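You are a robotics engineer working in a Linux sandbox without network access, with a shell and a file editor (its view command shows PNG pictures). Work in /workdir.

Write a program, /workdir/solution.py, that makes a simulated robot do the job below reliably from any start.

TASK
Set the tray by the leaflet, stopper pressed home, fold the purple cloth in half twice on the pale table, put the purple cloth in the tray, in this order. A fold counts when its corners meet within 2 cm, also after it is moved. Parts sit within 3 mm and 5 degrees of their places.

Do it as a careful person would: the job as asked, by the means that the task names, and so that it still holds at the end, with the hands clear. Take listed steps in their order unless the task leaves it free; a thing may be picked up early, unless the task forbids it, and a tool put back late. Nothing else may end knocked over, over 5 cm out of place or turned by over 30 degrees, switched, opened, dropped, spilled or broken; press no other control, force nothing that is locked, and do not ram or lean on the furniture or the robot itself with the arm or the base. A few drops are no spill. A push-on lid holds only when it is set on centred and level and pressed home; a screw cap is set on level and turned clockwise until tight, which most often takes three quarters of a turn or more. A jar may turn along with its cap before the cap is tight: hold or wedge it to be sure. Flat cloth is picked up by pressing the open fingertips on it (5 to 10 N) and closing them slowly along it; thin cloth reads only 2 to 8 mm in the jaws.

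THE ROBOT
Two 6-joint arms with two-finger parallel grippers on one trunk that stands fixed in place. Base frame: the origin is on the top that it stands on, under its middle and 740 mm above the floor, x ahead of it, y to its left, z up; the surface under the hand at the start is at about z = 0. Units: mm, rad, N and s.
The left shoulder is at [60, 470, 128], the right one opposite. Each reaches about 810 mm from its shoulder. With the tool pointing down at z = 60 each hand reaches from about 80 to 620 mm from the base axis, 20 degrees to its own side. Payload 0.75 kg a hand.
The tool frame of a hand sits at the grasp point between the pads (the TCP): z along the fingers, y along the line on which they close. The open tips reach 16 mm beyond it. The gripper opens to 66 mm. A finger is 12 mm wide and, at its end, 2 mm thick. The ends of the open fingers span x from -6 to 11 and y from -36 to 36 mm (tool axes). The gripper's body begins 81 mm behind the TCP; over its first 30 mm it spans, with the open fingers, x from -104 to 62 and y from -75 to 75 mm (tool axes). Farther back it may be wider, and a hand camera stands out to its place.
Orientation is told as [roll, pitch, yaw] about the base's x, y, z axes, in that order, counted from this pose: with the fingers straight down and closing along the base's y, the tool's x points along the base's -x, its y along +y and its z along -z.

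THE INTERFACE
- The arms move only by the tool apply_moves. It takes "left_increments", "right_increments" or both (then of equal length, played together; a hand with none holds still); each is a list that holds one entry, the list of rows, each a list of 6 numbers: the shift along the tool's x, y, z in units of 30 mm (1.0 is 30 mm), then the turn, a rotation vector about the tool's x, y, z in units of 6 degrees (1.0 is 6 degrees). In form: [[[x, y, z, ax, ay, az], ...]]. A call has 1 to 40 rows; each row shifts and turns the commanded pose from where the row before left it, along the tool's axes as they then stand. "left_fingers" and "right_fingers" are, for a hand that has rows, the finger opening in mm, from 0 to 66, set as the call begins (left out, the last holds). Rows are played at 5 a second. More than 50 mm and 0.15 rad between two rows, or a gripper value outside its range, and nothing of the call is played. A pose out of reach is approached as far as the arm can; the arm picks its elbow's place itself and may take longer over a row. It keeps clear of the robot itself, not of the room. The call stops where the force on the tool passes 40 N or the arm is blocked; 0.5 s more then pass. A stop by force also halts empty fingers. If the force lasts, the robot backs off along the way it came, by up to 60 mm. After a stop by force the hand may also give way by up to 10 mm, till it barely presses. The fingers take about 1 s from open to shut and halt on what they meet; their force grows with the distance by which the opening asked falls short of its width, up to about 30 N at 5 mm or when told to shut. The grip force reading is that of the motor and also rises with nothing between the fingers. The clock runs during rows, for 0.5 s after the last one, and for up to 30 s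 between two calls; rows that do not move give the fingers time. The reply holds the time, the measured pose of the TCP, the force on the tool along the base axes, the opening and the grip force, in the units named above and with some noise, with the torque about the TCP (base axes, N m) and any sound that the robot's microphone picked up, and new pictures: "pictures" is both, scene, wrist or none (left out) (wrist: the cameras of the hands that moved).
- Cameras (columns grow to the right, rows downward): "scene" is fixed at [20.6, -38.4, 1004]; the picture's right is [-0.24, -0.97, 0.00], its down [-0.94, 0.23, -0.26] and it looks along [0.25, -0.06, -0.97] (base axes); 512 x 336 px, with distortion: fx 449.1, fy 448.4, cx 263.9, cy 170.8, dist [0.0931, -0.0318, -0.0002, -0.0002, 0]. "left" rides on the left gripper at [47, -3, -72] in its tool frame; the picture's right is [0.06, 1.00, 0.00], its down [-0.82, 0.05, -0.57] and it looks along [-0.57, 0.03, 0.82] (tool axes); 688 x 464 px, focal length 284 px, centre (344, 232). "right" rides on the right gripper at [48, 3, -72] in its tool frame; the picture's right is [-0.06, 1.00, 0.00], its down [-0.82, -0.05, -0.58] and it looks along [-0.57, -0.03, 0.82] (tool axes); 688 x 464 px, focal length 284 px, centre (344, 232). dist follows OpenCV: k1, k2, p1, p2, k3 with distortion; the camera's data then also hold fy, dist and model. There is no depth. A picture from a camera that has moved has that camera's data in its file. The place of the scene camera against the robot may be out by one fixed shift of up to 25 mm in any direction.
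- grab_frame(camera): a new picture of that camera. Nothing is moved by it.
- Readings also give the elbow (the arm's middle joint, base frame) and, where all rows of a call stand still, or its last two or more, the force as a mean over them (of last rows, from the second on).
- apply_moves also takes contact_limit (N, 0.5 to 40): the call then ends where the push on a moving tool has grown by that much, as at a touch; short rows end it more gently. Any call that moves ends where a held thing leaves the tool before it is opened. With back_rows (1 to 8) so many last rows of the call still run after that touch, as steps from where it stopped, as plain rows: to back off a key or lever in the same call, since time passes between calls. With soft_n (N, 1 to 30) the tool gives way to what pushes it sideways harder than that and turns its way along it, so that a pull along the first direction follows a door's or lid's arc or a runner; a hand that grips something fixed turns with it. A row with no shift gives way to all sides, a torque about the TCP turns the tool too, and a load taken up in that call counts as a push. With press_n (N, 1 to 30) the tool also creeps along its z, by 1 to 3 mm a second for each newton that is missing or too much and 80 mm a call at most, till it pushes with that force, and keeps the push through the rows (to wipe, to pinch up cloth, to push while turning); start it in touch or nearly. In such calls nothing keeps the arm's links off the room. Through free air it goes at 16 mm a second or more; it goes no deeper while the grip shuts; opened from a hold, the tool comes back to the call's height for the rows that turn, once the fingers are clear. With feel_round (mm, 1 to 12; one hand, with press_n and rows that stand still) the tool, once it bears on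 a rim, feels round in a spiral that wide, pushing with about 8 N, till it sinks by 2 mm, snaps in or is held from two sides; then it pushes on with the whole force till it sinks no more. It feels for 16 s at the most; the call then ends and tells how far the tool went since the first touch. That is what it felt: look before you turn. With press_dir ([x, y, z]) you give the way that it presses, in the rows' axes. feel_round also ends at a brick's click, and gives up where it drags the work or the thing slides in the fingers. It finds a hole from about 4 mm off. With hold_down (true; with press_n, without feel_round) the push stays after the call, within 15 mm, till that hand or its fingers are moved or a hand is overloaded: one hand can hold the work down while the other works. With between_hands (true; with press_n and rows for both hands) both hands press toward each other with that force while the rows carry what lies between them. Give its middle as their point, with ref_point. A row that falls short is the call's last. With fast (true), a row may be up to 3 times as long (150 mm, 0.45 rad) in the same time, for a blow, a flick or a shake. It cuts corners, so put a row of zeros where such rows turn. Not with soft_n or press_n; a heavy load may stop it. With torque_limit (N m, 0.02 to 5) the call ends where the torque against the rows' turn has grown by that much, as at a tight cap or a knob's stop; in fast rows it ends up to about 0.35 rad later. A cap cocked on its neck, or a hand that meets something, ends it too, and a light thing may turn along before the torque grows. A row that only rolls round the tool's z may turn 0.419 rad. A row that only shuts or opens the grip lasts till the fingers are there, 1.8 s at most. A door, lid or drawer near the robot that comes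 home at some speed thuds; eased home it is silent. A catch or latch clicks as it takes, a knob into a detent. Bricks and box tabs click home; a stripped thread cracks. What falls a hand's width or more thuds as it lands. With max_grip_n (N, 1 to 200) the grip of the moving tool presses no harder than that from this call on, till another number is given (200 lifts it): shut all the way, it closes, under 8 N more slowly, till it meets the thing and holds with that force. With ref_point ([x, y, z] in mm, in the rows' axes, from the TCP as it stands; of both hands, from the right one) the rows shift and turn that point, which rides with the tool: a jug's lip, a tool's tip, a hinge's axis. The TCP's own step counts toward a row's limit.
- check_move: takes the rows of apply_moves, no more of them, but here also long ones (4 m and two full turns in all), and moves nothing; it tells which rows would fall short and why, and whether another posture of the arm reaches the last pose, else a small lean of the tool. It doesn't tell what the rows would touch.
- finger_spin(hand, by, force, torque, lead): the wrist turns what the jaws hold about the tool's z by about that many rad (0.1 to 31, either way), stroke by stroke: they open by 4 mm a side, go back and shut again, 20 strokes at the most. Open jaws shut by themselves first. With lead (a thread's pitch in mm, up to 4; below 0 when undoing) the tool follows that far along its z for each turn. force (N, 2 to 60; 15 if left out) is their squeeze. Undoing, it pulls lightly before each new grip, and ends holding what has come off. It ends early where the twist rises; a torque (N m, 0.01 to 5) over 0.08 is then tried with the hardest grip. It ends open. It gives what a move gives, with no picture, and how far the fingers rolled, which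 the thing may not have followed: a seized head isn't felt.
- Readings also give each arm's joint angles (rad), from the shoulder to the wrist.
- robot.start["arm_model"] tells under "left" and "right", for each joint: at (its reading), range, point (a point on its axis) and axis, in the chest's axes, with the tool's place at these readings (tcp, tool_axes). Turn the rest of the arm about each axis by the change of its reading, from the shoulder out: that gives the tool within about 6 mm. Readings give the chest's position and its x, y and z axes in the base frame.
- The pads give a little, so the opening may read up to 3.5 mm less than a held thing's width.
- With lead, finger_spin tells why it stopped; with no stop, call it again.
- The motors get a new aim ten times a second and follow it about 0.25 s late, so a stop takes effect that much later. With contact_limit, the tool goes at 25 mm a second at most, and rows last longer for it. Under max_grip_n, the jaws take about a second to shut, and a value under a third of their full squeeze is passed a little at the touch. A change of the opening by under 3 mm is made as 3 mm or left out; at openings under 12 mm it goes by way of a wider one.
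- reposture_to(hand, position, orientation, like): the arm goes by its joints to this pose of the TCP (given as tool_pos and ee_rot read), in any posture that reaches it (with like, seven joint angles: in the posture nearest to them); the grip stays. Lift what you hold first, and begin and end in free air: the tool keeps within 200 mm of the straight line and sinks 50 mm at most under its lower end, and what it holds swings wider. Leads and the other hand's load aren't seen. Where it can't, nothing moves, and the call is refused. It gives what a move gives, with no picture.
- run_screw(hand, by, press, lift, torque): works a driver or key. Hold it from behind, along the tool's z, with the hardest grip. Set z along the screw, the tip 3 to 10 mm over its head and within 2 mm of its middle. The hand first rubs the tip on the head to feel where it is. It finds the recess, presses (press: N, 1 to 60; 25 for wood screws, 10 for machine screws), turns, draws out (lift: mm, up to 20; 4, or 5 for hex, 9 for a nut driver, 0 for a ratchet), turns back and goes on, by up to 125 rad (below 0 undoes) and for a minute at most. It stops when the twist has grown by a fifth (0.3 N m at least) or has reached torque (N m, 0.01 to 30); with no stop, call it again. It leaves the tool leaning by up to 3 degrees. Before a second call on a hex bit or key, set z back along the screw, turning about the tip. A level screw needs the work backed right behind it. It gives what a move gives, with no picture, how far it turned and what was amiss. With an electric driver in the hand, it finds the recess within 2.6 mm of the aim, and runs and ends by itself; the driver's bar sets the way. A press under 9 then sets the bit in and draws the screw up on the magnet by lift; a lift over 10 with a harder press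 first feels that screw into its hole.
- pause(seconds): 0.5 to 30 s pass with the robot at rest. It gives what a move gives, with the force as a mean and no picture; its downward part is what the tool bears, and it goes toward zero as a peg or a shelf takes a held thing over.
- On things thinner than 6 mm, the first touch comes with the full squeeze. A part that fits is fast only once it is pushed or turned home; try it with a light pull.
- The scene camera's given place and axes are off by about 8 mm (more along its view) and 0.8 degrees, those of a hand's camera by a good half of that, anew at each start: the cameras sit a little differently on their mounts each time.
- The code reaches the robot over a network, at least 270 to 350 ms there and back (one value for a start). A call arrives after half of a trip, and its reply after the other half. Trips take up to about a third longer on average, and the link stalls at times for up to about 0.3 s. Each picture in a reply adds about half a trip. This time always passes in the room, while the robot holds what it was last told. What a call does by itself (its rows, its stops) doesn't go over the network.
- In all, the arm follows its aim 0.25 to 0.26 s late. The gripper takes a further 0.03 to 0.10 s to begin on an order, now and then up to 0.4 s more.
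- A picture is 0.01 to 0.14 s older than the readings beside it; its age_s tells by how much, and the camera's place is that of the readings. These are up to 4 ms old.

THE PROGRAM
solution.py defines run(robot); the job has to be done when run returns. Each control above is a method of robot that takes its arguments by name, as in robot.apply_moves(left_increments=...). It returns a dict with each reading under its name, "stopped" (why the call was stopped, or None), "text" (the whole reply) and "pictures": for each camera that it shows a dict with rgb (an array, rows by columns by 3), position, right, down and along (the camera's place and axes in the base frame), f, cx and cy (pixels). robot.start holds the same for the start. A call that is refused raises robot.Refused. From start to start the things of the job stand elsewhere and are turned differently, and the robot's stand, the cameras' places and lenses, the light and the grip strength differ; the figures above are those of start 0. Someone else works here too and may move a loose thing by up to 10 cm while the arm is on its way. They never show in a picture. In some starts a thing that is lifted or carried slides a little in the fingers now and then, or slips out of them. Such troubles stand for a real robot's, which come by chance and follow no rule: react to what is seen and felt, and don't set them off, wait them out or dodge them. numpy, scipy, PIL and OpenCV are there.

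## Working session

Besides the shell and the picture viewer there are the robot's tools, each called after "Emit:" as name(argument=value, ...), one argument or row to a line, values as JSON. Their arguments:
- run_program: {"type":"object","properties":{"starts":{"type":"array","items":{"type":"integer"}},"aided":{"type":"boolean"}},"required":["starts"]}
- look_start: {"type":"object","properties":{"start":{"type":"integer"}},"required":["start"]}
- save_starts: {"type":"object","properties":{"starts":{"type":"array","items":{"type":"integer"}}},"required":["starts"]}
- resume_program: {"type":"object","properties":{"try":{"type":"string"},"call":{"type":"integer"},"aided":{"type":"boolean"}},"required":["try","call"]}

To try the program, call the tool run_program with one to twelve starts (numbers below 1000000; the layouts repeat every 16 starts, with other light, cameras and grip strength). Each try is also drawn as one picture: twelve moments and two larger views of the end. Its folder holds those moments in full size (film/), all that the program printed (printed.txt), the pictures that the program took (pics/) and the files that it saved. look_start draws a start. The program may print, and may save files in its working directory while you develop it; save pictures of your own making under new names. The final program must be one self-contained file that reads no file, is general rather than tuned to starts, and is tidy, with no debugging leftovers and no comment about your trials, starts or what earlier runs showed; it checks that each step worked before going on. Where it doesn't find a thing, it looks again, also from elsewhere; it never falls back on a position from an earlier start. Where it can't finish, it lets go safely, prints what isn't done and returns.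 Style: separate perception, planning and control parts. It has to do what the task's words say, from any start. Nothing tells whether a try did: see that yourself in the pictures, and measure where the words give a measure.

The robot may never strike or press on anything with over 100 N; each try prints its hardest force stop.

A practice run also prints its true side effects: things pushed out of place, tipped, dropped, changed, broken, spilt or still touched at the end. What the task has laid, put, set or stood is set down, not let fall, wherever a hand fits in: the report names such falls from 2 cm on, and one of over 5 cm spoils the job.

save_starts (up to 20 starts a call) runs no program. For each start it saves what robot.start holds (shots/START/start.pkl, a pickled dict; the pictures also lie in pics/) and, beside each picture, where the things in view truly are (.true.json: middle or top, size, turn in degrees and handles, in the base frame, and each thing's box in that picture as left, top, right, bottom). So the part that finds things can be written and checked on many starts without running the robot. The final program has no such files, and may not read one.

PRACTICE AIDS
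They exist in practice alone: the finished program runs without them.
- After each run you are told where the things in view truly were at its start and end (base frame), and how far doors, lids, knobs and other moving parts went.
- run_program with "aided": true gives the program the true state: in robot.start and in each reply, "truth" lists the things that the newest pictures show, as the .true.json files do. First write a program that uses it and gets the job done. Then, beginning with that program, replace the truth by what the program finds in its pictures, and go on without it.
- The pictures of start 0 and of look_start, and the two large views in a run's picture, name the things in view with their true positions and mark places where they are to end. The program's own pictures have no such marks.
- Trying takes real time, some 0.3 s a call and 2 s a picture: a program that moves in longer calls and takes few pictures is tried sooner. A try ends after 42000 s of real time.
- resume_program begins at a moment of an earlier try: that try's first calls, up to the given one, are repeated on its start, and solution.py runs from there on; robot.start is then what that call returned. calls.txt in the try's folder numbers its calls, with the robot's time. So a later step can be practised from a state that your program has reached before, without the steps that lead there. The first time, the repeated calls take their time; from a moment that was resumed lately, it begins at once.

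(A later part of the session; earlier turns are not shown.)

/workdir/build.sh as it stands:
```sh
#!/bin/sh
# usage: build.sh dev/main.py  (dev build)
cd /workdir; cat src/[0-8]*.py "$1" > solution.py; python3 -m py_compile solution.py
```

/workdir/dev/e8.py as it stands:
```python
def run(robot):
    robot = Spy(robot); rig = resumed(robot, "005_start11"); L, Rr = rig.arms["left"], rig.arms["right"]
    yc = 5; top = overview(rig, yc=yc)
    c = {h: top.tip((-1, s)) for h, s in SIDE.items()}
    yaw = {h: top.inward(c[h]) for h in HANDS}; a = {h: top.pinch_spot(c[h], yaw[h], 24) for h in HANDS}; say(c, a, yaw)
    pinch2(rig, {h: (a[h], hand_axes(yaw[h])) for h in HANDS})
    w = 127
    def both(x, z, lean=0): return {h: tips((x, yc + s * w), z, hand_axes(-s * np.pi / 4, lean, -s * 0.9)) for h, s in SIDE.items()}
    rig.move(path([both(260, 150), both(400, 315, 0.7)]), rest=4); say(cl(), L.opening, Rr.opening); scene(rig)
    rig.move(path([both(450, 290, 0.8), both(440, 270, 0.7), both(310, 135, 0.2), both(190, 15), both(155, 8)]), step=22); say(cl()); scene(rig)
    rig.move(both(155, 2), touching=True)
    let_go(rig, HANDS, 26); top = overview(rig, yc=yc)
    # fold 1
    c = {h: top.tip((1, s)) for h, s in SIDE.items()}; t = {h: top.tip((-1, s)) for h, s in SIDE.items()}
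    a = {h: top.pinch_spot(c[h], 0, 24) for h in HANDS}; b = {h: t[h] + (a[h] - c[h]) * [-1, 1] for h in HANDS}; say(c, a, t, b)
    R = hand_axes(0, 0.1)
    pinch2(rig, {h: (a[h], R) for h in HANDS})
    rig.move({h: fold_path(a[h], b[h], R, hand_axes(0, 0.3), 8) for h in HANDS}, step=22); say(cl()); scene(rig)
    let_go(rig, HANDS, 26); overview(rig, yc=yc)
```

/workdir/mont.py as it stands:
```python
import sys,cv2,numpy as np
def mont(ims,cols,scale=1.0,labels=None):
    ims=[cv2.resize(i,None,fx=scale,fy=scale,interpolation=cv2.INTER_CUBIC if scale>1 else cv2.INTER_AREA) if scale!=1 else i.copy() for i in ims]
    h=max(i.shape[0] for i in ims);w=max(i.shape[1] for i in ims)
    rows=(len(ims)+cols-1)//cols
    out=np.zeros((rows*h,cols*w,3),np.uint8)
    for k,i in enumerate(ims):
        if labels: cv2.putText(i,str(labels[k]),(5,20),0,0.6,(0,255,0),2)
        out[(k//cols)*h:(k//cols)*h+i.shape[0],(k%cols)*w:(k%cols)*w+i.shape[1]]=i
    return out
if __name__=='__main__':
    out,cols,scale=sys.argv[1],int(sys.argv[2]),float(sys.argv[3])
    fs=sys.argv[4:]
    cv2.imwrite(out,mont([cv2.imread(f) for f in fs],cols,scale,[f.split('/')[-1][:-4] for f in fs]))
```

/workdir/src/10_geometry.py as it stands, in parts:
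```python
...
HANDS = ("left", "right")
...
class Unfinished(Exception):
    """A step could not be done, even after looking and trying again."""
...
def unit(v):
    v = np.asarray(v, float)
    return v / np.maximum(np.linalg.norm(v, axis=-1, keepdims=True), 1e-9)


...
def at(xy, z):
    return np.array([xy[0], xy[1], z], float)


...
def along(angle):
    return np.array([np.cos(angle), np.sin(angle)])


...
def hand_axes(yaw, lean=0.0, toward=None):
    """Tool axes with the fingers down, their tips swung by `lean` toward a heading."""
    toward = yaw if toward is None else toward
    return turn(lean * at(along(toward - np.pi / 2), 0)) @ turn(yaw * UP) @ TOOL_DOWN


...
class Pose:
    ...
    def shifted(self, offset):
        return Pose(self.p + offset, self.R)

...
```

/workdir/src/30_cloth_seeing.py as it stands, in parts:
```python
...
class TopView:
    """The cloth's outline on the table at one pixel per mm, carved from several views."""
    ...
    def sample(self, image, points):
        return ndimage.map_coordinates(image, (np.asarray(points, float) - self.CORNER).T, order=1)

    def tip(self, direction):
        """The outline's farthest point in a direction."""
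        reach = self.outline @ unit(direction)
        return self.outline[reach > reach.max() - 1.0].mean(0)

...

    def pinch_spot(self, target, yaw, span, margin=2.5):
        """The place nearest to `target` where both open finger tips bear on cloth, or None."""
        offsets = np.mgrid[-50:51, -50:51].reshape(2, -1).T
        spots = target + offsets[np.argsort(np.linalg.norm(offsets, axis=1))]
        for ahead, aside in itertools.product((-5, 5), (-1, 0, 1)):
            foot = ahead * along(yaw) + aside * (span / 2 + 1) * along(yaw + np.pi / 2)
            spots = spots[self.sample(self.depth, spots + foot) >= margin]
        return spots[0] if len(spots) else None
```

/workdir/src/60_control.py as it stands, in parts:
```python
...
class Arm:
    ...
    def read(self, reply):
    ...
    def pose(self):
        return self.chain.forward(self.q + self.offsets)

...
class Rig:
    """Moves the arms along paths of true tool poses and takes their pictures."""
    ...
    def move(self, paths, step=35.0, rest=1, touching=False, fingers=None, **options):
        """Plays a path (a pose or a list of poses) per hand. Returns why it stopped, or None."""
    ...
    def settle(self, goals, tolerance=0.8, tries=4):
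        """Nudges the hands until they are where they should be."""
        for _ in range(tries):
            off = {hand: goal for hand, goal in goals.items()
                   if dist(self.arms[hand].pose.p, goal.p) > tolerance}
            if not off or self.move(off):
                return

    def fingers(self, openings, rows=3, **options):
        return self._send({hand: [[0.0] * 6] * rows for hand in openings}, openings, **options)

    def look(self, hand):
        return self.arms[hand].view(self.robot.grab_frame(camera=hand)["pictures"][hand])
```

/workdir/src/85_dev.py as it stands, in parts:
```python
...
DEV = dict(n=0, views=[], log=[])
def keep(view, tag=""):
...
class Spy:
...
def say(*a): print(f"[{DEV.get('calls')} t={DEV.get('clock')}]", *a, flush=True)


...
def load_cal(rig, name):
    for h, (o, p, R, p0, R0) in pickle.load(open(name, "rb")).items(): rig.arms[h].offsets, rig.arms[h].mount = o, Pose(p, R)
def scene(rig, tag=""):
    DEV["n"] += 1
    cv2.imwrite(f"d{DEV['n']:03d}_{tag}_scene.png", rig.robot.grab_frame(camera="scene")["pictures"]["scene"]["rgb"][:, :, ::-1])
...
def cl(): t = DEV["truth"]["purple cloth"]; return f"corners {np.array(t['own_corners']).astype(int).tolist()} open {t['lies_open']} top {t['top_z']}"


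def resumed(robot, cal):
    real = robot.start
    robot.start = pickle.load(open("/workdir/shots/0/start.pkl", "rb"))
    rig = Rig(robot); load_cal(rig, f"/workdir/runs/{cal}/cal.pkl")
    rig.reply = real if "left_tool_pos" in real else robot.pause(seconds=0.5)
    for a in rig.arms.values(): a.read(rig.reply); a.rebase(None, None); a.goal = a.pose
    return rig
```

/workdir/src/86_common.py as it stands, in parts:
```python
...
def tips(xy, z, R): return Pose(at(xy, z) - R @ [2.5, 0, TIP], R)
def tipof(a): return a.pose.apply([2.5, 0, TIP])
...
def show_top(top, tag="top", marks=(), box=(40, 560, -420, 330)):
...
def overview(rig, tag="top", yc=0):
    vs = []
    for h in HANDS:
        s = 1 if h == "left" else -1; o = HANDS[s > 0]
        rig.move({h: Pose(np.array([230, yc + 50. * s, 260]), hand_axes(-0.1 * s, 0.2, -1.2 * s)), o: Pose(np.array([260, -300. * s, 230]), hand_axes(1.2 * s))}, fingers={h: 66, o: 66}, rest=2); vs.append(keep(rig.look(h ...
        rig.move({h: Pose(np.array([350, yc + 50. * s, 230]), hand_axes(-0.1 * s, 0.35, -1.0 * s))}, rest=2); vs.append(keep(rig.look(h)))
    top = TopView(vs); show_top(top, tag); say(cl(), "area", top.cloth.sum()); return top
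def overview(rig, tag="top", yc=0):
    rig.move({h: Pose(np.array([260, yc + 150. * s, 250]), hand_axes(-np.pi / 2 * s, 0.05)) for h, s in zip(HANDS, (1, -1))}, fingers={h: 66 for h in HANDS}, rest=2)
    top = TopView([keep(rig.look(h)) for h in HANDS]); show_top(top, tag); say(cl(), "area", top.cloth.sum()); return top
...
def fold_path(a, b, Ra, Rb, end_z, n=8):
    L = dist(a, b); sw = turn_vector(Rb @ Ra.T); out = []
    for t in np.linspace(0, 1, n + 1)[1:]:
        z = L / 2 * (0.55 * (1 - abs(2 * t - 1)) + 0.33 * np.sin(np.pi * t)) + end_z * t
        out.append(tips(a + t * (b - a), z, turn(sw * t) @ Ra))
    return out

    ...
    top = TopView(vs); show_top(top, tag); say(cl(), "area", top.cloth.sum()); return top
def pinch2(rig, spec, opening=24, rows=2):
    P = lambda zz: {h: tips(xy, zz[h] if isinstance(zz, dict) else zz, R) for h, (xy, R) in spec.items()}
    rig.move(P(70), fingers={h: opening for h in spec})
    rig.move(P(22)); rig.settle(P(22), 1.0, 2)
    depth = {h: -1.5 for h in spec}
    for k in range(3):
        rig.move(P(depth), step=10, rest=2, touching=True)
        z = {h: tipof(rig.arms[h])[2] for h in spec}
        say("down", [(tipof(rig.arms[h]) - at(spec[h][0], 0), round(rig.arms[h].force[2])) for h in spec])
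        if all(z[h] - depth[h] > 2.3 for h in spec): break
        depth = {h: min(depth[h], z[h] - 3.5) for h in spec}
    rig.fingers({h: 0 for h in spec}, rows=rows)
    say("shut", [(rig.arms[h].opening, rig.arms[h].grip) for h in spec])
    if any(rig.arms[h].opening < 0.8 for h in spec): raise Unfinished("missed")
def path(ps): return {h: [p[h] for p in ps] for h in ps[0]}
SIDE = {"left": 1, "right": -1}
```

```bash
cd /workdir && cat > dev/e9.py <<'E'
def run(robot):
    robot = Spy(robot); rig = resumed(robot, "005_start11"); L, Rr = rig.arms["left"], rig.arms["right"]
    rig.move({"left": Pose(np.array([260, 250., 240]), hand_axes(-1))})
    def trial(xy, yaw, w, tag):
        P = lambda zz: {"right": tips(xy, zz, hand_axes(yaw))}
        rig.move(P(20), fingers={"right": w}); rig.settle(P(20), 1.0, 2)
        rig.move(P(-1.0), step=10, rest=1, touching=True); t0 = DEV["clock"]; f0 = Rr.force[2]; off = tipof(Rr) - at(xy, 0)
        rig.fingers({"right": 0}, rows=2); o1, g1, t1 = Rr.opening, Rr.grip, DEV["clock"] - t0
        stop = rig.move(P(14), step=12); keep(rig.look("right"), "up")
        say(tag, w, f"f={f0:.0f} off={off} t={t1:.1f}", (o1, g1), "up", (Rr.opening, Rr.grip), stop and "LEFT")
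        rig.move(P(0), step=12, touching=True); rig.fingers({"right": w}, rows=2); rig.move(P(25), step=12)
    spots = [((128, -50), 0), ((230, -110), np.pi / 2), ((128, 20), 0), ((180, -115), np.pi / 2)]
    n = 0
    for w in (24, 36):
        for d in (10, 3, 14, 7, -1, 18):
            c, yaw = spots[n % 4]; n += 1; c = np.array(c, float)
            rig.move({"right": tips(c - 5 * along(yaw), 120, hand_axes(yaw))}, fingers={"right": 60})
            top = TopView([rig.look("right")]); show_top(top, "t%d" % n, box=(100, 300, -150, 80))
            ts = np.arange(-30, 30, 0.5); k = np.argmax(top.sample(top.cloth.astype(float), c + ts[:, None] * along(yaw)) > 0.5)
            trial(c + (ts[k] + d) * along(yaw), yaw, w, f"hem d={d}")
E
./build.sh dev/e9.py
```

```text
(no output)
```

Emit:
resume_program(
  try="013_start11",
  call=75,
  aided=true,
)

```text
start 11: the program ran to its end; ended at 410 s after 134 calls; force stops 0; side effects: none; picture: runs/016_start11/film.png
truly, at the start (base frame, mm): compress tray middle [328.0, -339.0, 11.0], turned -98.0 degrees; teal flask middle [430.0, 79.0, 36.0], turned -140.0 degrees; dipping bowl middle [225.0, 319.0, 29.0], turned -139.0 degrees; cork stopper middle [318.0, 284.0, 21.0], turned -85.0 degrees; purple cloth middle [321.0, 78.0, 18.0], its own corners [[363.0, 110.0, 1.0], [337.0, -11.0, 1.0], [326.0, 122.0, 30.0], [320.0, 204.0, 3.0]], 24% lying open; pale table top [335.0, -10.0, 0.0], turned -90.0 degrees; tray top [334.0, -294.0, 8.0], turned -98.0 degrees; small board middle [308.0, 284.0, 10.0], turned -85.0 degrees; leaflet middle [611.0, -11.0, 133.0], turned -89.0 degrees; yellow t-shirt middle [323.0, 495.0, 35.0], its own corners (two of the hem, then the upper outer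 ends) [[262.0, 493.0, 2.0], [320.0, 498.0, 1.0], [357.0, 402.0, 1.0], [280.0, 566.0, 1.0]], the middle of its top edge [407.0, 481.0, 2.0], 19% lying open
truly, at the end (base frame, mm): compress tray middle [328.0, -339.0, 11.0], turned -98.0 degrees; teal flask middle [475.0, 331.0, 36.0], turned -141.0 degrees; dipping bowl middle [225.0, 319.0, 29.0], turned -139.0 degrees; cork stopper middle [318.0, 284.0, 21.0], turned -85.0 degrees; purple cloth middle [225.0, -7.0, 3.0], its own corners [[100.0, 145.0, 1.0], [93.0, -139.0, 1.0], [357.0, -157.0, 1.0], [372.0, 87.0, 7.0]], 85% lying open; pale table top [335.0, -10.0, 0.0], turned -90.0 degrees; tray top [334.0, -294.0, 8.0], turned -98.0 degrees; small board middle [308.0, 284.0, 10.0], turned -85.0 degrees; yellow t-shirt middle [323.0, 495.0, 35.0], its own corners (two of the hem, then the upper outer ends) [[262.0, 493.0, 2.0], [320.0, 498.0, 1.0], [357.0, 402.0, 1.0], [280.0, 566.0, 1.0]], the middle of its top edge [407.0, 481.0, 2.0], 19% lying open; leaflet middle [611.0, -11.0, 133.0], turned -89.0 degrees
  [stop] 9 stopped in row 2 (right hand): the held thing left the tool; the commanded pose is now the measured one []
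[10 t=182.4] hem d=10 24 f=11 off=[0.1 0.6 2.6] t=6.1 (1.9, 3.3) up (0.0, 23.3) LEFT
  [stop] 19 stopped in row 2 (right hand): the held thing left the tool; the commanded pose is now the measured one []
[20 t=203.2] hem d=3 24 f=11 off=[-0.   1.5  2.4] t=6.1 (4.2, 3.1) up (0.0, 22.7) LEFT
[30 t=219.1] hem d=14 24 f=8 off=[0.8 1.3 2.8] t=1.8 (8.4, 24.1) up (1.9, 6.3) None
[42 t=237.9] hem d=7 24 f=10 off=[0.1 2.4 2.4] t=2.5 (0.0, 17.8) up (0.0, 17.5) None
[53 t=259.4] hem d=-1 24 f=14 off=[0.4 1.8 2.5] t=6.1 (0.0, 13.7) up (0.0, 13.9) None
[63 t=275.4] hem d=18 24 f=10 off=[0.5 0.  2.3] t=1.6 (8.0, 24.4) up (2.3, 6.7) None
[75 t=297.8] hem d=10 36 f=5 off=[-0.   0.7  2.7] t=6.0 (2.7, 4.8) up (2.3, 3.9) None
[86 t=319.9] hem d=3 36 f=14 off=[-0.2  0.9  2.4] t=6.1 (4.2, 4.3) up (1.5, 29.1) None
[96 t=336.0] hem d=14 36 f=11 off=[0.  0.7 2.4] t=2.1 (2.3, 17.9) up (1.9, 17.6) None
[108 t=359.6] hem d=7 36 f=16 off=[0.9 1.7 2.3] t=6.1 (5.3, 2.9) up (1.5, 29.0) None
[120 t=382.9] hem d=-1 36 f=9 off=[0.1 1.9 2.5] t=6.1 (3.4, 4.5) up (1.1, 29.5) None
[131 t=404.3] hem d=18 36 f=17 off=[0.5 1.  2.5] t=6.1 (2.3, 6.0) up (2.3, 5.7) None
```

```bash
cd /workdir; python3 mont.py v/a.png 6 1 runs/016_start11/d*_t*.png; python3 - <<'E'
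import cv2,glob,numpy as np
fs=sorted(glob.glob('runs/016_start11/d*_up*.png'))[6:]
t=[cv2.resize(cv2.imread(f)[40:260,230:460],None,fx=2,fy=2,interpolation=cv2.INTER_CUBIC) for f in fs]
cv2.imwrite('v/b.png',np.vstack([np.hstack(t[:3]),np.hstack(t[3:])]))
E
```

```text
(no output)
```

View /workdir/v/a.png

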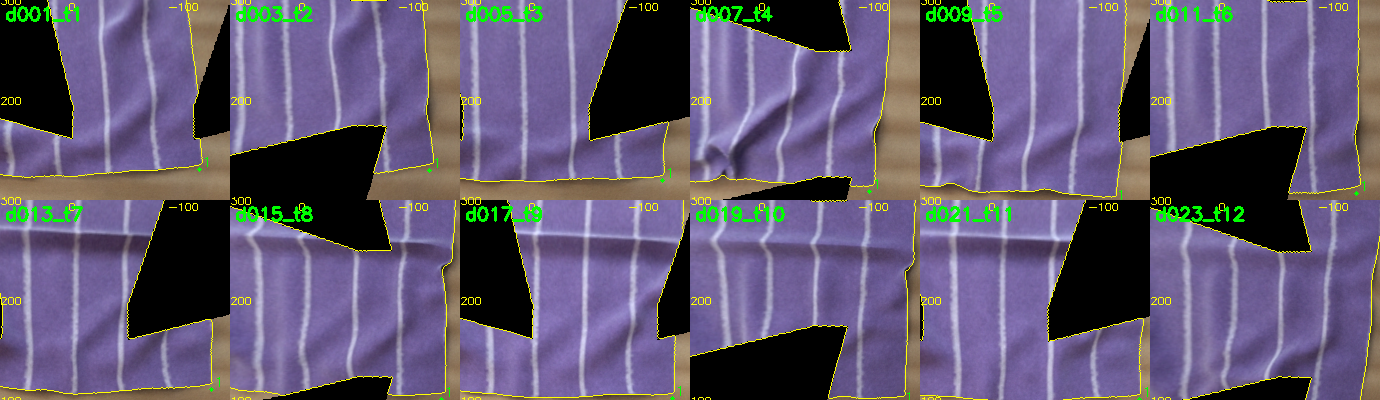

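```bash
cd /workdir
python3 - <<'E'
s=open('src/30_cloth_seeing.py').read()
s=s.replace('''        for ahead, aside in itertools.product((-5, 5), (-1, 0, 1)):
            foot = ahead * along(yaw) + aside * (span / 2 + 1) * along(yaw + np.pi / 2)
''','''        for aside in (-1, 0, 1):
            foot = aside * (span / 2 + 1) * along(yaw + np.pi / 2)
''').replace("margin=2.5","margin=5.0")
open('src/30_cloth_seeing.py','w').write(s)
s=open('dev/e8.py').read().replace(", 24)",", 36)").replace("HANDS, 26)","HANDS, 36)").replace("w = 127","w = 122")
open('dev/e8.py','w').write(s)
s=open('src/86_common.py').read().replace("opening=24","opening=36")
open('src/86_common.py','w').write(s)
E
./build.sh dev/e8.py
```

```text
(no output)
```

Emit:
resume_program(
  try="013_start11",
  call=75,
  aided=true,
)

```text
start 11: the program crashed; ended at 213 s after 26 calls; force stops 0; side effects: none; picture: runs/017_start11/film.png
truly, at the start (base frame, mm): compress tray middle [328.0, -339.0, 11.0], turned -98.0 degrees; teal flask middle [430.0, 79.0, 36.0], turned -140.0 degrees; dipping bowl middle [225.0, 319.0, 29.0], turned -139.0 degrees; cork stopper middle [318.0, 284.0, 21.0], turned -85.0 degrees; purple cloth middle [321.0, 78.0, 18.0], its own corners [[363.0, 110.0, 1.0], [337.0, -11.0, 1.0], [326.0, 122.0, 30.0], [320.0, 204.0, 3.0]], 24% lying open; pale table top [335.0, -10.0, 0.0], turned -90.0 degrees; tray top [334.0, -294.0, 8.0], turned -98.0 degrees; small board middle [308.0, 284.0, 10.0], turned -85.0 degrees; leaflet middle [611.0, -11.0, 133.0], turned -89.0 degrees; yellow t-shirt middle [323.0, 495.0, 35.0], its own corners (two of the hem, then the upper outer ends) [[262.0, 493.0, 2.0], [320.0, 498.0, 1.0], [357.0, 402.0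, 1.0], [280.0, 566.0, 1.0]], the middle of its top edge [407.0, 481.0, 2.0], 19% lying open
truly, at the end (base frame, mm): compress tray middle [328.0, -339.0, 11.0], turned -98.0 degrees; teal flask middle [475.0, 331.0, 36.0], turned -141.0 degrees; dipping bowl middle [225.0, 319.0, 29.0], turned -139.0 degrees; cork stopper middle [318.0, 284.0, 21.0], turned -85.0 degrees; purple cloth middle [306.0, 112.0, 12.0], its own corners [[120.0, 161.0, 9.0], [369.0, 98.0, 14.0], [453.0, 28.0, 3.0], [330.0, 142.0, 12.0]], 44% lying open; pale table top [335.0, -10.0, 0.0], turned -90.0 degrees; tray top [334.0, -294.0, 8.0], turned -98.0 degrees; small board middle [308.0, 284.0, 10.0], turned -85.0 degrees; leaflet middle [611.0, -11.0, 133.0], turned -89.0 degrees; yellow t-shirt middle [323.0, 495.0, 35.0], its own corners (two of the hem, then the upper outer ends) [[262.0, 493.0, 2.0], [320.0, 498.0, 1.0], [357.0, 402.0, 1.0], [280.0, 566.0, 1.0]], the middle of its top edge [407.0, 481.0, 2.0], 19% lying open
[6 t=171.2] corners [[156, 162, 1], [130, -120, 1], [404, -93, 21], [395, 132, 11]] open 0.77 top 35.0 area 66521
[6 t=171.2] {'left': array([149.8, 158.3]), 'right': array([ 137.8, -122.3])} {'left': array([158.8, 128.3]), 'right': array([ 151.8, -104.3])} {'left': -1.2339655527067233, 'right': 0.9056398382363128}
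[11 t=181.4] down [(array([-0.4, -0.3,  0.1]), 7), (array([-0.1,  1.8,  2.4]), 8)]
[12 t=182.8] down [(array([ 0. , -0.9,  0.1]), 12), (array([0. , 2.1, 2.4]), 12)]
[13 t=188.9] shut [(4.2, 4.3), (6.8, 3.1)]
  [stop] 14 stopped in row 3 (right hand): the held thing left the tool; the commanded pose is now the measured one []
[14 t=190.9] corners [[169, 166, 54], [117, -101, 1], [408, -102, 1], [387, 138, 7]] open 0.73 top 66.0 1.9 0.0
[16 t=200.2] corners [[122, 162, 17], [368, 99, 14], [453, 29, 4], [328, 140, 11]] open 0.42 top 40.0
[26 t=211.6] corners [[120, 161, 9], [369, 98, 14], [453, 28, 3], [330, 142, 12]] open 0.44 top 40.0 area 36851
[26 t=211.6] {'left': array([421.7, 170.9]), 'right': array([461.7,  27.1])} {'left': array([416.7, 150.9]), 'right': array([457.7,  48.1])} {'left': array([128.5, 153. ]), 'right': array([165.8,  99.8])} {'left': array([133.5, 133. ]), 'right': array([169.8, 120.8])}
Traceback (most recent call last):
  File "solution.py", line 837, in run
    pinch2(rig, {h: (a[h], R) for h in HANDS})
    ~~~~~~^^^^^^^^^^^^^^^^^^^^^^^^^^^^^^^^^^^^
  File "solution.py", line 807, in pinch2
    rig.move(P(70), fingers={h: opening for h in spec})
    ~~~~~~~~^^^^^^^^^^^^^^^^^^^^^^^^^^^^^^^^^^^^^^^^^^^
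  File "solution.py", line 621, in move
    commands = {hand: self.arms[hand].commands_for(poses)
                      ~~~~~~~~~~~~~~~~~~~~~~~~~~~~^^^^^^^
  File "solution.py", line 521, in commands_for
    raise Unfinished(f"the {self.name} hand cannot reach {np.round(pose.p)}")
<run_path>.Unfinished: the right hand cannot reach [425.  -7. 132.]
```

```bash
cd /workdir && cat > dev/e10.py <<'E'
def run(robot):
    robot = Spy(robot); rig = Rig(robot); load_cal(rig, "/workdir/runs/005_start11/cal.pkl"); L, Rr = rig.arms["left"], rig.arms["right"]
    def trial(h, xy, yaw, w, depth, tag):
        A = rig.arms[h]; P = lambda zz: {h: tips(xy, zz, hand_axes(yaw))}
        rig.move(P(60), fingers={h: w}); rig.move(P(20))
        rig.move(P(depth), step=10, rest=1, touching=True); t0 = DEV["clock"]; f0 = A.force[2]; off = tipof(A) - at(xy, 0)
        rig.fingers({h: 0}, rows=1); log = [(round(DEV["clock"] - t0, 1), A.opening, A.grip)]
        for k in range(2):
            r = robot.pause(seconds=0.5); log.append((round(DEV["clock"] - t0, 1), r[h + "_opening"], r[h + "_finger_force"]))
        stop = rig.move(P(14), step=12)
        say(tag, w, f"f={f0:.0f} off={off}", log, "up", (A.opening, A.grip), stop and "LEFT")
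        rig.move(P(0), step=12, touching=True); rig.fingers({h: w}, rows=2); rig.move(P(60))
    for d in (0, -2, -5): trial("right", (200, -120), 0.5, 36, d, "table")
    for d in (-2, -4, -2, -6): trial("left", (318, 172), -1.3, 36, d, "corner")
E
./build.sh dev/e10.py
```

```text
(no output)
```

Emit:
run_program(
  starts=[11],
  aided=true,
)

```text
start 11: the program ran to its end; ended at 116 s after 70 calls; force stops 0; side effects: none; picture: runs/018_start11/film.png
truly, at the start (base frame, mm): compress tray middle [328.0, -339.0, 11.0], turned -98.0 degrees; teal flask middle [430.0, 79.0, 36.0], turned -140.0 degrees; dipping bowl middle [225.0, 319.0, 29.0], turned -139.0 degrees; cork stopper middle [318.0, 284.0, 21.0], turned -85.0 degrees; purple cloth middle [321.0, 78.0, 18.0], its own corners [[363.0, 110.0, 1.0], [337.0, -11.0, 1.0], [326.0, 122.0, 30.0], [320.0, 204.0, 3.0]], 24% lying open; pale table top [335.0, -10.0, 0.0], turned -90.0 degrees; tray top [334.0, -294.0, 8.0], turned -98.0 degrees; small board middle [308.0, 284.0, 10.0], turned -85.0 degrees; leaflet middle [611.0, -11.0, 133.0], turned -89.0 degrees; yellow t-shirt middle [323.0, 495.0, 35.0], its own corners (two of the hem, then the upper outer ends) [[262.0, 493.0, 2.0], [320.0, 498.0, 1.0], [357.0, 402.0, 1.0], [280.0, 566.0, 1.0]], the middle of its top edge [407.0, 481.0, 2.0], 19% lying open
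truly, at the end (base frame, mm): compress tray middle [328.0, -339.0, 11.0], turned -98.0 degrees; teal flask middle [430.0, 79.0, 36.0], turned -140.0 degrees; dipping bowl middle [225.0, 319.0, 29.0], turned -139.0 degrees; cork stopper middle [318.0, 284.0, 21.0], turned -85.0 degrees; purple cloth middle [313.0, 83.0, 15.0], its own corners [[364.0, 110.0, 1.0], [337.0, -11.0, 1.0], [260.0, 147.0, 11.0], [318.0, 218.0, 8.0]], 28% lying open; pale table top [335.0, -10.0, 0.0], turned -90.0 degrees; small board middle [308.0, 284.0, 10.0], turned -85.0 degrees; yellow t-shirt middle [323.0, 495.0, 35.0], its own corners (two of the hem, then the upper outer ends) [[262.0, 493.0, 2.0], [320.0, 498.0, 1.0], [357.0, 402.0, 1.0], [280.0, 566.0, 1.0]], the middle of its top edge [407.0, 481.0, 2.0], 19% lying open; leaflet middle [611.0, -11.0, 133.0], turned -89.0 degrees
[7 t=11.1] table 36 f=10 off=[-0.4  0.   1.3] [(1.5, 0.0, 22.4), (2.8, 0.0, 22.8), (4.2, 0.0, 22.3)] up (0.0, 23.1) None
[17 t=26.0] table 36 f=18 off=[0.3 0.4 1.4] [(1.5, 0.0, 22.5), (2.9, 0.0, 22.4), (4.2, 0.0, 22.1)] up (0.0, 22.2) None
[27 t=40.2] table 36 f=23 off=[-0.9  0.7  1.2] [(1.4, 0.0, 22.4), (2.7, 0.0, 22.7), (4.1, 0.0, 22.7)] up (0.0, 22.8) None
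[37 t=57.6] corner 36 f=12 off=[-0.1 -0.4  0.8] [(2.1, 0.0, 20.6), (3.4, 0.0, 20.1), (4.7, 0.0, 20.6)] up (0.0, 20.7) None
[47 t=72.8] corner 36 f=13 off=[ 1.4 -1.2  1. ] [(2.1, 0.0, 17.7), (3.5, 0.0, 16.8), (4.8, 0.0, 17.7)] up (0.0, 17.4) None
[57 t=91.8] corner 36 f=9 off=[ 0.8 -1.6  0.7] [(5.8, 0.0, 4.6), (7.2, 0.0, 4.7), (8.5, 0.0, 4.2)] up (0.0, 0.1) None
[67 t=111.5] corner 36 f=16 off=[ 0.5 -0.8  0.8] [(5.8, 5.7, 3.0), (7.2, 5.7, 3.8), (8.6, 5.7, 3.9)] up (1.1, 29.2) None
```

```bash
cd /workdir && python3 - <<'E'
import cv2,glob,numpy as np
fs=sorted(glob.glob('runs/016_start11/d*_up*.png'))
t=[(255*(cv2.resize(cv2.imread(f)[70:330,270:420],None,fx=1.6,fy=1.6,interpolation=cv2.INTER_CUBIC)/255.)**.75).astype(np.uint8) for f in fs]
cv2.imwrite('v/b.png',np.vstack([np.hstack(t[:6]),np.hstack(t[6:])]))
E
```

```text
(no output)
```

View /workdir/v/b.png

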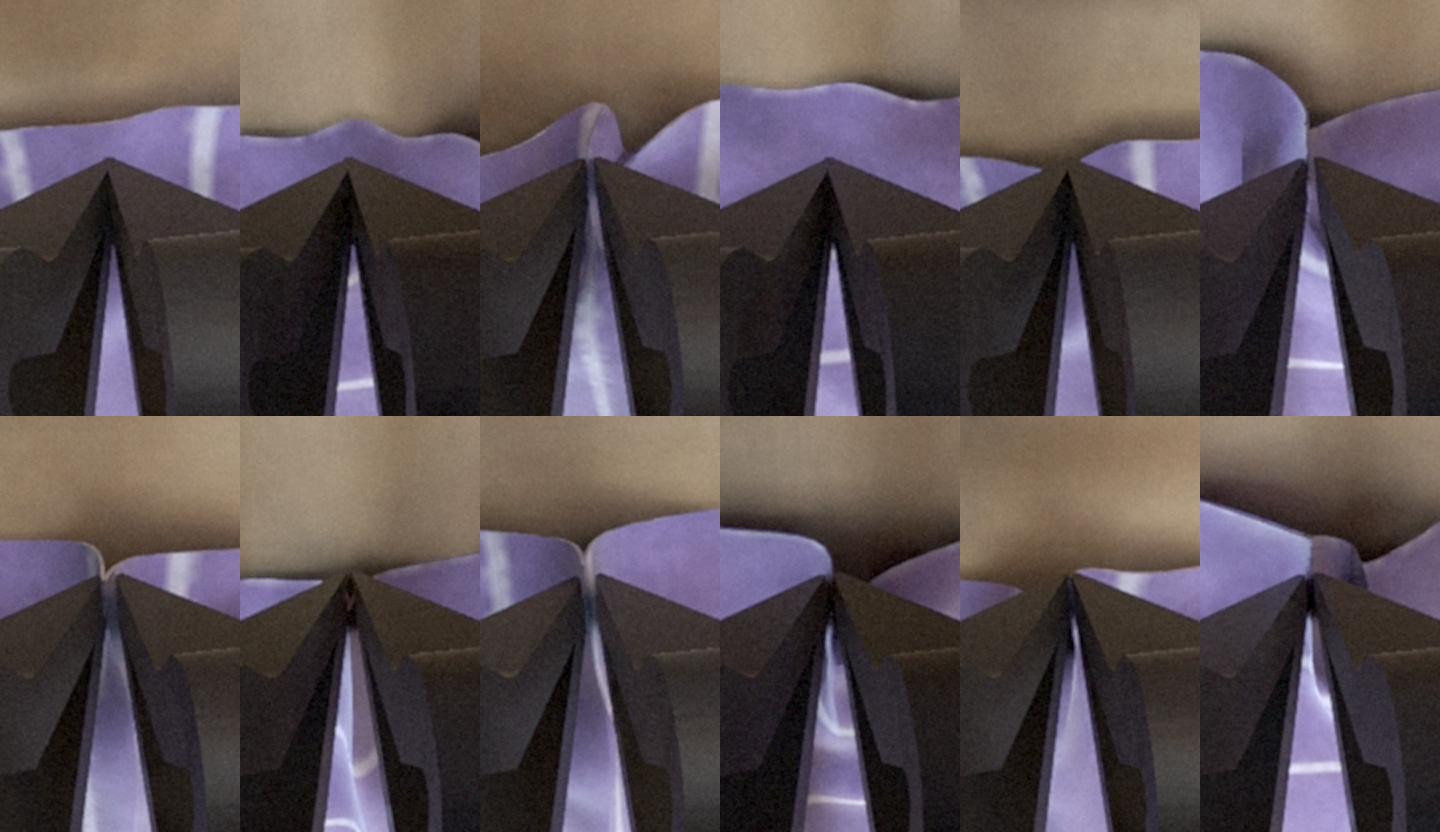

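```bash
cd /workdir
cat >> src/86_common.py <<'E'
def near_tip(top, guess, outward, radius=45):
    pts = top.outline[np.linalg.norm(top.outline - guess, axis=1) < radius]
    r = pts @ unit(outward); return pts[r > r.max() - 1].mean(0)
def pinch_corner(rig, h, guess, outward, yaw, lean=0.0, margin=5, spans=(36, 40, 46, 46), least=0.8, hover=105):
    A = rig.arms[h]; R = hand_axes(yaw, lean)
    for span in spans:
        rig.move({h: tips(guess + (0 if lean > 0.3 else 20) * along(yaw) * (np.dot(along(yaw), outward) > 0) - hover * np.tan(lean) * 0.6 * along(yaw), hover, R)}, fingers={h: 60})
        top = TopView([keep(rig.look(h), "hover")]); guess = near_tip(top, guess, outward); xy = top.pinch_spot(guess, yaw, span, margin)
        show_top(top, "aim", [guess, xy], box=(max(0, int(guess[0]) - 90), int(guess[0]) + 90, int(guess[1]) - 90, int(guess[1]) + 90))
        P = lambda z: {h: tips(xy, z, R)}
        rig.move(P(22), fingers={h: span}); rig.settle(P(22), 1.0, 2); depth = -1.0
        for k in range(3):
            rig.move(P(depth), step=10, rest=1, touching=True); z = tipof(A)[2]
            if z - depth > 2.0: break
            depth = z - 3.2
        f = A.force[2]; t0 = DEV["clock"]; rig.fingers({h: 0}, rows=2); first = (round(DEV["clock"] - t0, 1), A.opening, A.grip)
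        if A.opening > 3 and A.grip < 10: rig.move(P(z + 0.5), rest=4, touching=True, fingers={h: 0}); first += (A.opening, A.grip)
        rig.move(P(10), step=8, rest=2)
        say("pinch", h, span, xy - guess, f"z={z:.1f} f={f:.0f}", first, "up", A.opening, A.grip)
        if A.opening >= least: return guess, xy
        rig.fingers({h: span})
    raise Unfinished("missed")
def release(rig, hands, span=36, press=True):
    if press: rig.move({h: tips(tipof(rig.arms[h]), 0.5, rig.arms[h].pose.R) for h in hands}, step=8, touching=True)
    rig.fingers({h: span for h in hands}, rows=2)
    rig.move({h: rig.arms[h].pose.shifted(-70 * rig.arms[h].pose.R[:, 2]) for h in hands}, step=20)
E
cat > dev/e8.py <<'E'
def run(robot):
    robot = Spy(robot); rig = resumed(robot, "005_start11"); L, Rr = rig.arms["left"], rig.arms["right"]
    yc = 5; top = overview(rig, yc=yc)
    for h, s in SIDE.items():
        c = top.tip((-1, s)); pinch_corner(rig, h, c, np.array([-1, s]), -s * np.pi / 4)
    w = 122
    def both(x, z, lean=0): return {h: tips((x, yc + s * w), z, hand_axes(-s * np.pi / 4, lean, -s * 0.9)) for h, s in SIDE.items()}
    stop = rig.move(path([both(260, 150), both(400, 315, 0.7)]), rest=4); say(cl(), L.opening, Rr.opening); scene(rig)
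    if stop: return
    rig.move(path([both(450, 290, 0.8), both(440, 270, 0.7), both(310, 135, 0.2), both(190, 15), both(155, 8)]), step=22); say(cl()); scene(rig)
    release(rig, HANDS); top = overview(rig, yc=yc)
    # fold 1
    t = {h: top.tip((-1, s)) for h, s in SIDE.items()}; a, b = {}, {}
    for h, s in SIDE.items():
        c, a[h] = pinch_corner(rig, h, top.tip((1, s)), np.array([1, s]), 0, 0.1); b[h] = t[h] + (a[h] - c) * [-1, 1] + [0, -s * 0]
    say(a, t, b)
    rig.move({h: fold_path(a[h], b[h], hand_axes(0, 0.1), hand_axes(0, 0.3), 8) for h in HANDS}, step=22); say(cl()); scene(rig)
    release(rig, HANDS); overview(rig, yc=yc)
E
./build.sh dev/e8.py
```

```text
(no output)
```

Emit:
resume_program(
  try="013_start11",
  call=75,
  aided=true,
)

```text
start 11: the program ran to its end; ended at 305 s after 71 calls; force stops 0; side effects: none; picture: runs/019_start11/film.png
truly, at the start (base frame, mm): compress tray middle [328.0, -339.0, 11.0], turned -98.0 degrees; teal flask middle [430.0, 79.0, 36.0], turned -140.0 degrees; dipping bowl middle [225.0, 319.0, 29.0], turned -139.0 degrees; cork stopper middle [318.0, 284.0, 21.0], turned -85.0 degrees; purple cloth middle [321.0, 78.0, 18.0], its own corners [[363.0, 110.0, 1.0], [337.0, -11.0, 1.0], [326.0, 122.0, 30.0], [320.0, 204.0, 3.0]], 24% lying open; pale table top [335.0, -10.0, 0.0], turned -90.0 degrees; tray top [334.0, -294.0, 8.0], turned -98.0 degrees; small board middle [308.0, 284.0, 10.0], turned -85.0 degrees; leaflet middle [611.0, -11.0, 133.0], turned -89.0 degrees; yellow t-shirt middle [323.0, 495.0, 35.0], its own corners (two of the hem, then the upper outer ends) [[262.0, 493.0, 2.0], [320.0, 498.0, 1.0], [357.0, 402.0, 1.0], [280.0, 566.0, 1.0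]], the middle of its top edge [407.0, 481.0, 2.0], 19% lying open
truly, at the end (base frame, mm): compress tray middle [328.0, -339.0, 11.0], turned -98.0 degrees; teal flask middle [475.0, 331.0, 36.0], turned -141.0 degrees; dipping bowl middle [225.0, 319.0, 29.0], turned -139.0 degrees; cork stopper middle [318.0, 284.0, 21.0], turned -85.0 degrees; purple cloth middle [166.0, 44.0, 5.0], its own corners [[139.0, 176.0, 2.0], [132.0, -107.0, 1.0], [143.0, -102.0, 8.0], [139.0, 144.0, 10.0]], 37% lying open; pale table top [335.0, -10.0, 0.0], turned -90.0 degrees; tray top [334.0, -294.0, 8.0], turned -98.0 degrees; small board middle [308.0, 284.0, 10.0], turned -85.0 degrees; leaflet middle [611.0, -11.0, 133.0], turned -89.0 degrees; yellow t-shirt middle [323.0, 495.0, 35.0], its own corners (two of the hem, then the upper outer ends) [[262.0, 493.0, 2.0], [320.0, 498.0, 1.0], [357.0, 402.0, 1.0], [280.0, 566.0, 1.0]], the middle of its top edge [407.0, 481.0, 2.0], 19% lying open
[6 t=171.1] corners [[156, 162, 1], [130, -120, 1], [404, -93, 21], [395, 132, 11]] open 0.77 top 35.0 area 66464
[16 t=192.7] pinch left 36 [ -1. -27.] z=0.1 f=6 (6.1, 5.3, 3.9, 1.9, 28.8) up 1.9 29.3
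[23 t=208.0] pinch right 36 [16. 18.] z=2.4 f=12 (6.0, 0.0, 4.5) up 0.0 0.0
[33 t=227.7] pinch right 40 [21. 24.] z=2.7 f=5 (6.1, 3.8, 6.5, 3.4, 5.4) up 3.4 4.9
[34 t=231.9] corners [[372, 133, 298], [367, -113, 293], [394, -108, 67], [396, 131, 89]] open 0.14 top 338.0 1.9 1.9
[36 t=238.3] corners [[140, 140, 12], [138, -123, 11], [402, -141, 1], [396, 127, 4]] open 0.77 top 30.0
[46 t=250.5] corners [[147, 163, 1], [130, -111, 1], [400, -138, 1], [396, 127, 4]] open 0.83 top 26.0 area 70653
[54 t=270.1] pinch left 36 [ -6. -20.] z=1.3 f=6 (6.1, 2.3, 11.4) up 2.3 11.6
[60 t=285.4] pinch right 36 [-5. 23.] z=3.2 f=13 (6.0, 3.0, 13.0) up 2.3 10.9
[60 t=285.4] {'left': array([406.3, 105.1]), 'right': array([ 411.2, -106.2])} {'left': array([156. , 154.7]), 'right': array([ 138.8, -114.2])} {'left': array([162. , 134.7]), 'right': array([143.8, -91.2])}
[61 t=290.5] corners [[145, 163, 11], [132, -109, 1], [149, -91, 3], [140, 132, 9]] open 0.38 top 27.0
[71 t=303.9] corners [[139, 176, 2], [132, -107, 1], [143, -102, 8], [139, 144, 10]] open 0.37 top 28.0 area 31631
```

```bash
cd /workdir; ls runs/019_start11 | tr '\n' ' '; python3 - <<'E'
import cv2,glob,numpy as np
t=[cv2.resize(cv2.imread(f)[80:510,110:520],None,fx=1.5,fy=1.5,interpolation=cv2.INTER_CUBIC) for f in sorted(glob.glob('runs/019_start11/d*_top.png'))[1:]]
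s=[cv2.resize(cv2.imread(f)[60:330,100:400],(410,369),interpolation=cv2.INTER_CUBIC) for f in sorted(glob.glob('runs/019_start11/d*_scene.png'))]
a=np.hstack(t); b=np.hstack(s); cv2.imwrite('v/a.png',np.vstack([a,b[:,:a.shape[1]]]))
E
```

```text
calls.txt d001__left.png d002__right.png d003__left.png d004__right.png d005_top.png d006_hover_left.png d007_aim.png d008_hover_right.png d009_aim.png d010_hover_right.png d011_aim.png d012__scene.png d013__scene.png d014__left.png d015__right.png d016__left.png d017__right.png d018_top.png d019_hover_left.png d020_aim.png d021_hover_right.png d022_aim.png d023__scene.png d024__left.png d025__right.png d026__left.png d027__right.png d028_top.png film film.png pics printed.txt solution.py views.pkl 
```

View /workdir/v/a.png

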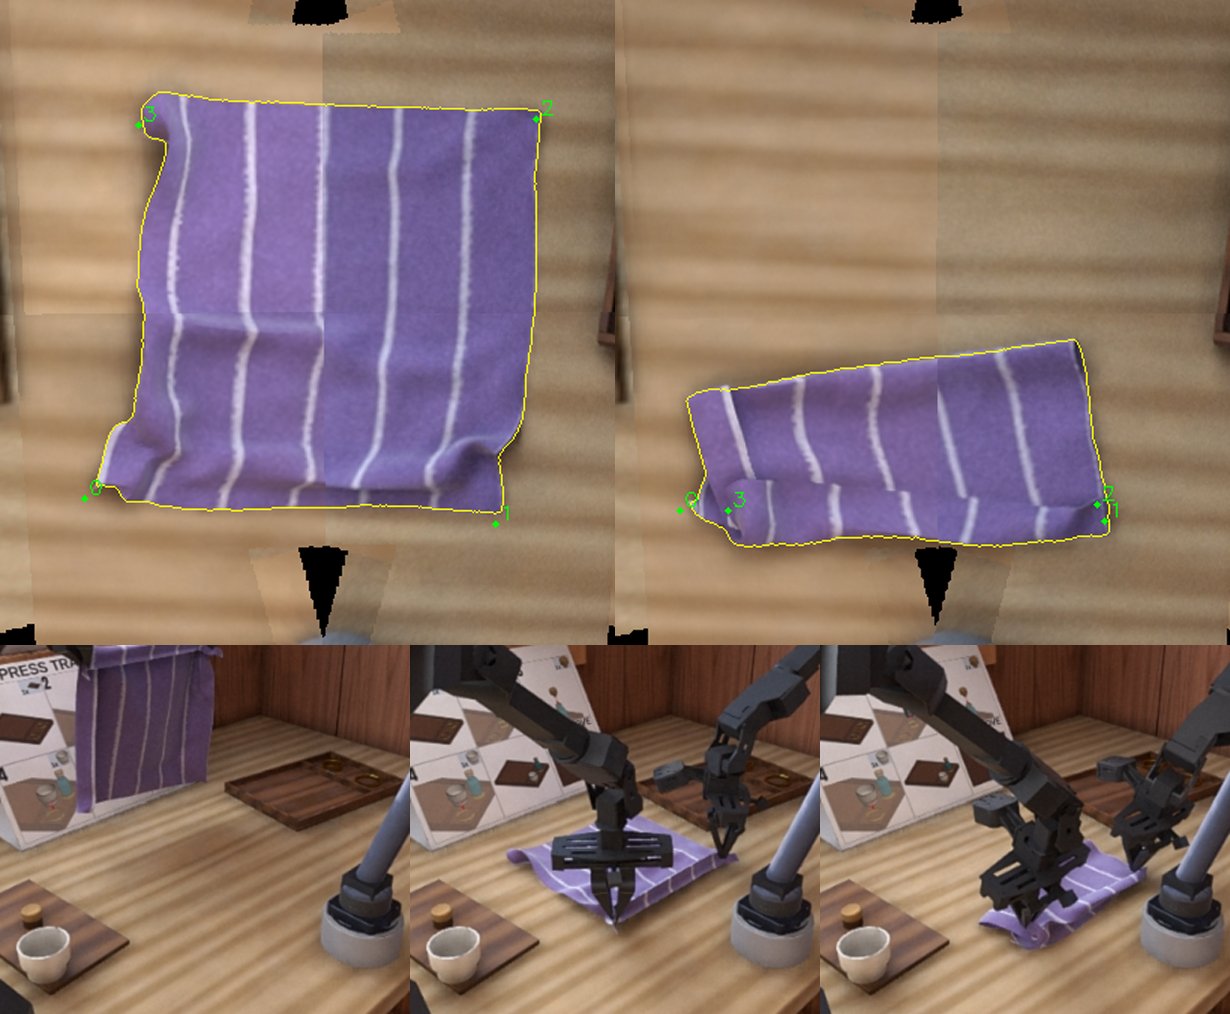

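```bash
cd /workdir
python3 - <<'E'
import cv2,glob,numpy as np
a=cv2.imread('runs/019_start11/d019_hover_left.png')[0:260,200:520]; b=cv2.imread('runs/019_start11/d024__left.png')[0:260,130:450]
cv2.imwrite('v/a.png',cv2.resize(np.hstack([a,b]),None,fx=2.2,fy=2.2,interpolation=cv2.INTER_CUBIC))
E
```

```text
(no output)
```

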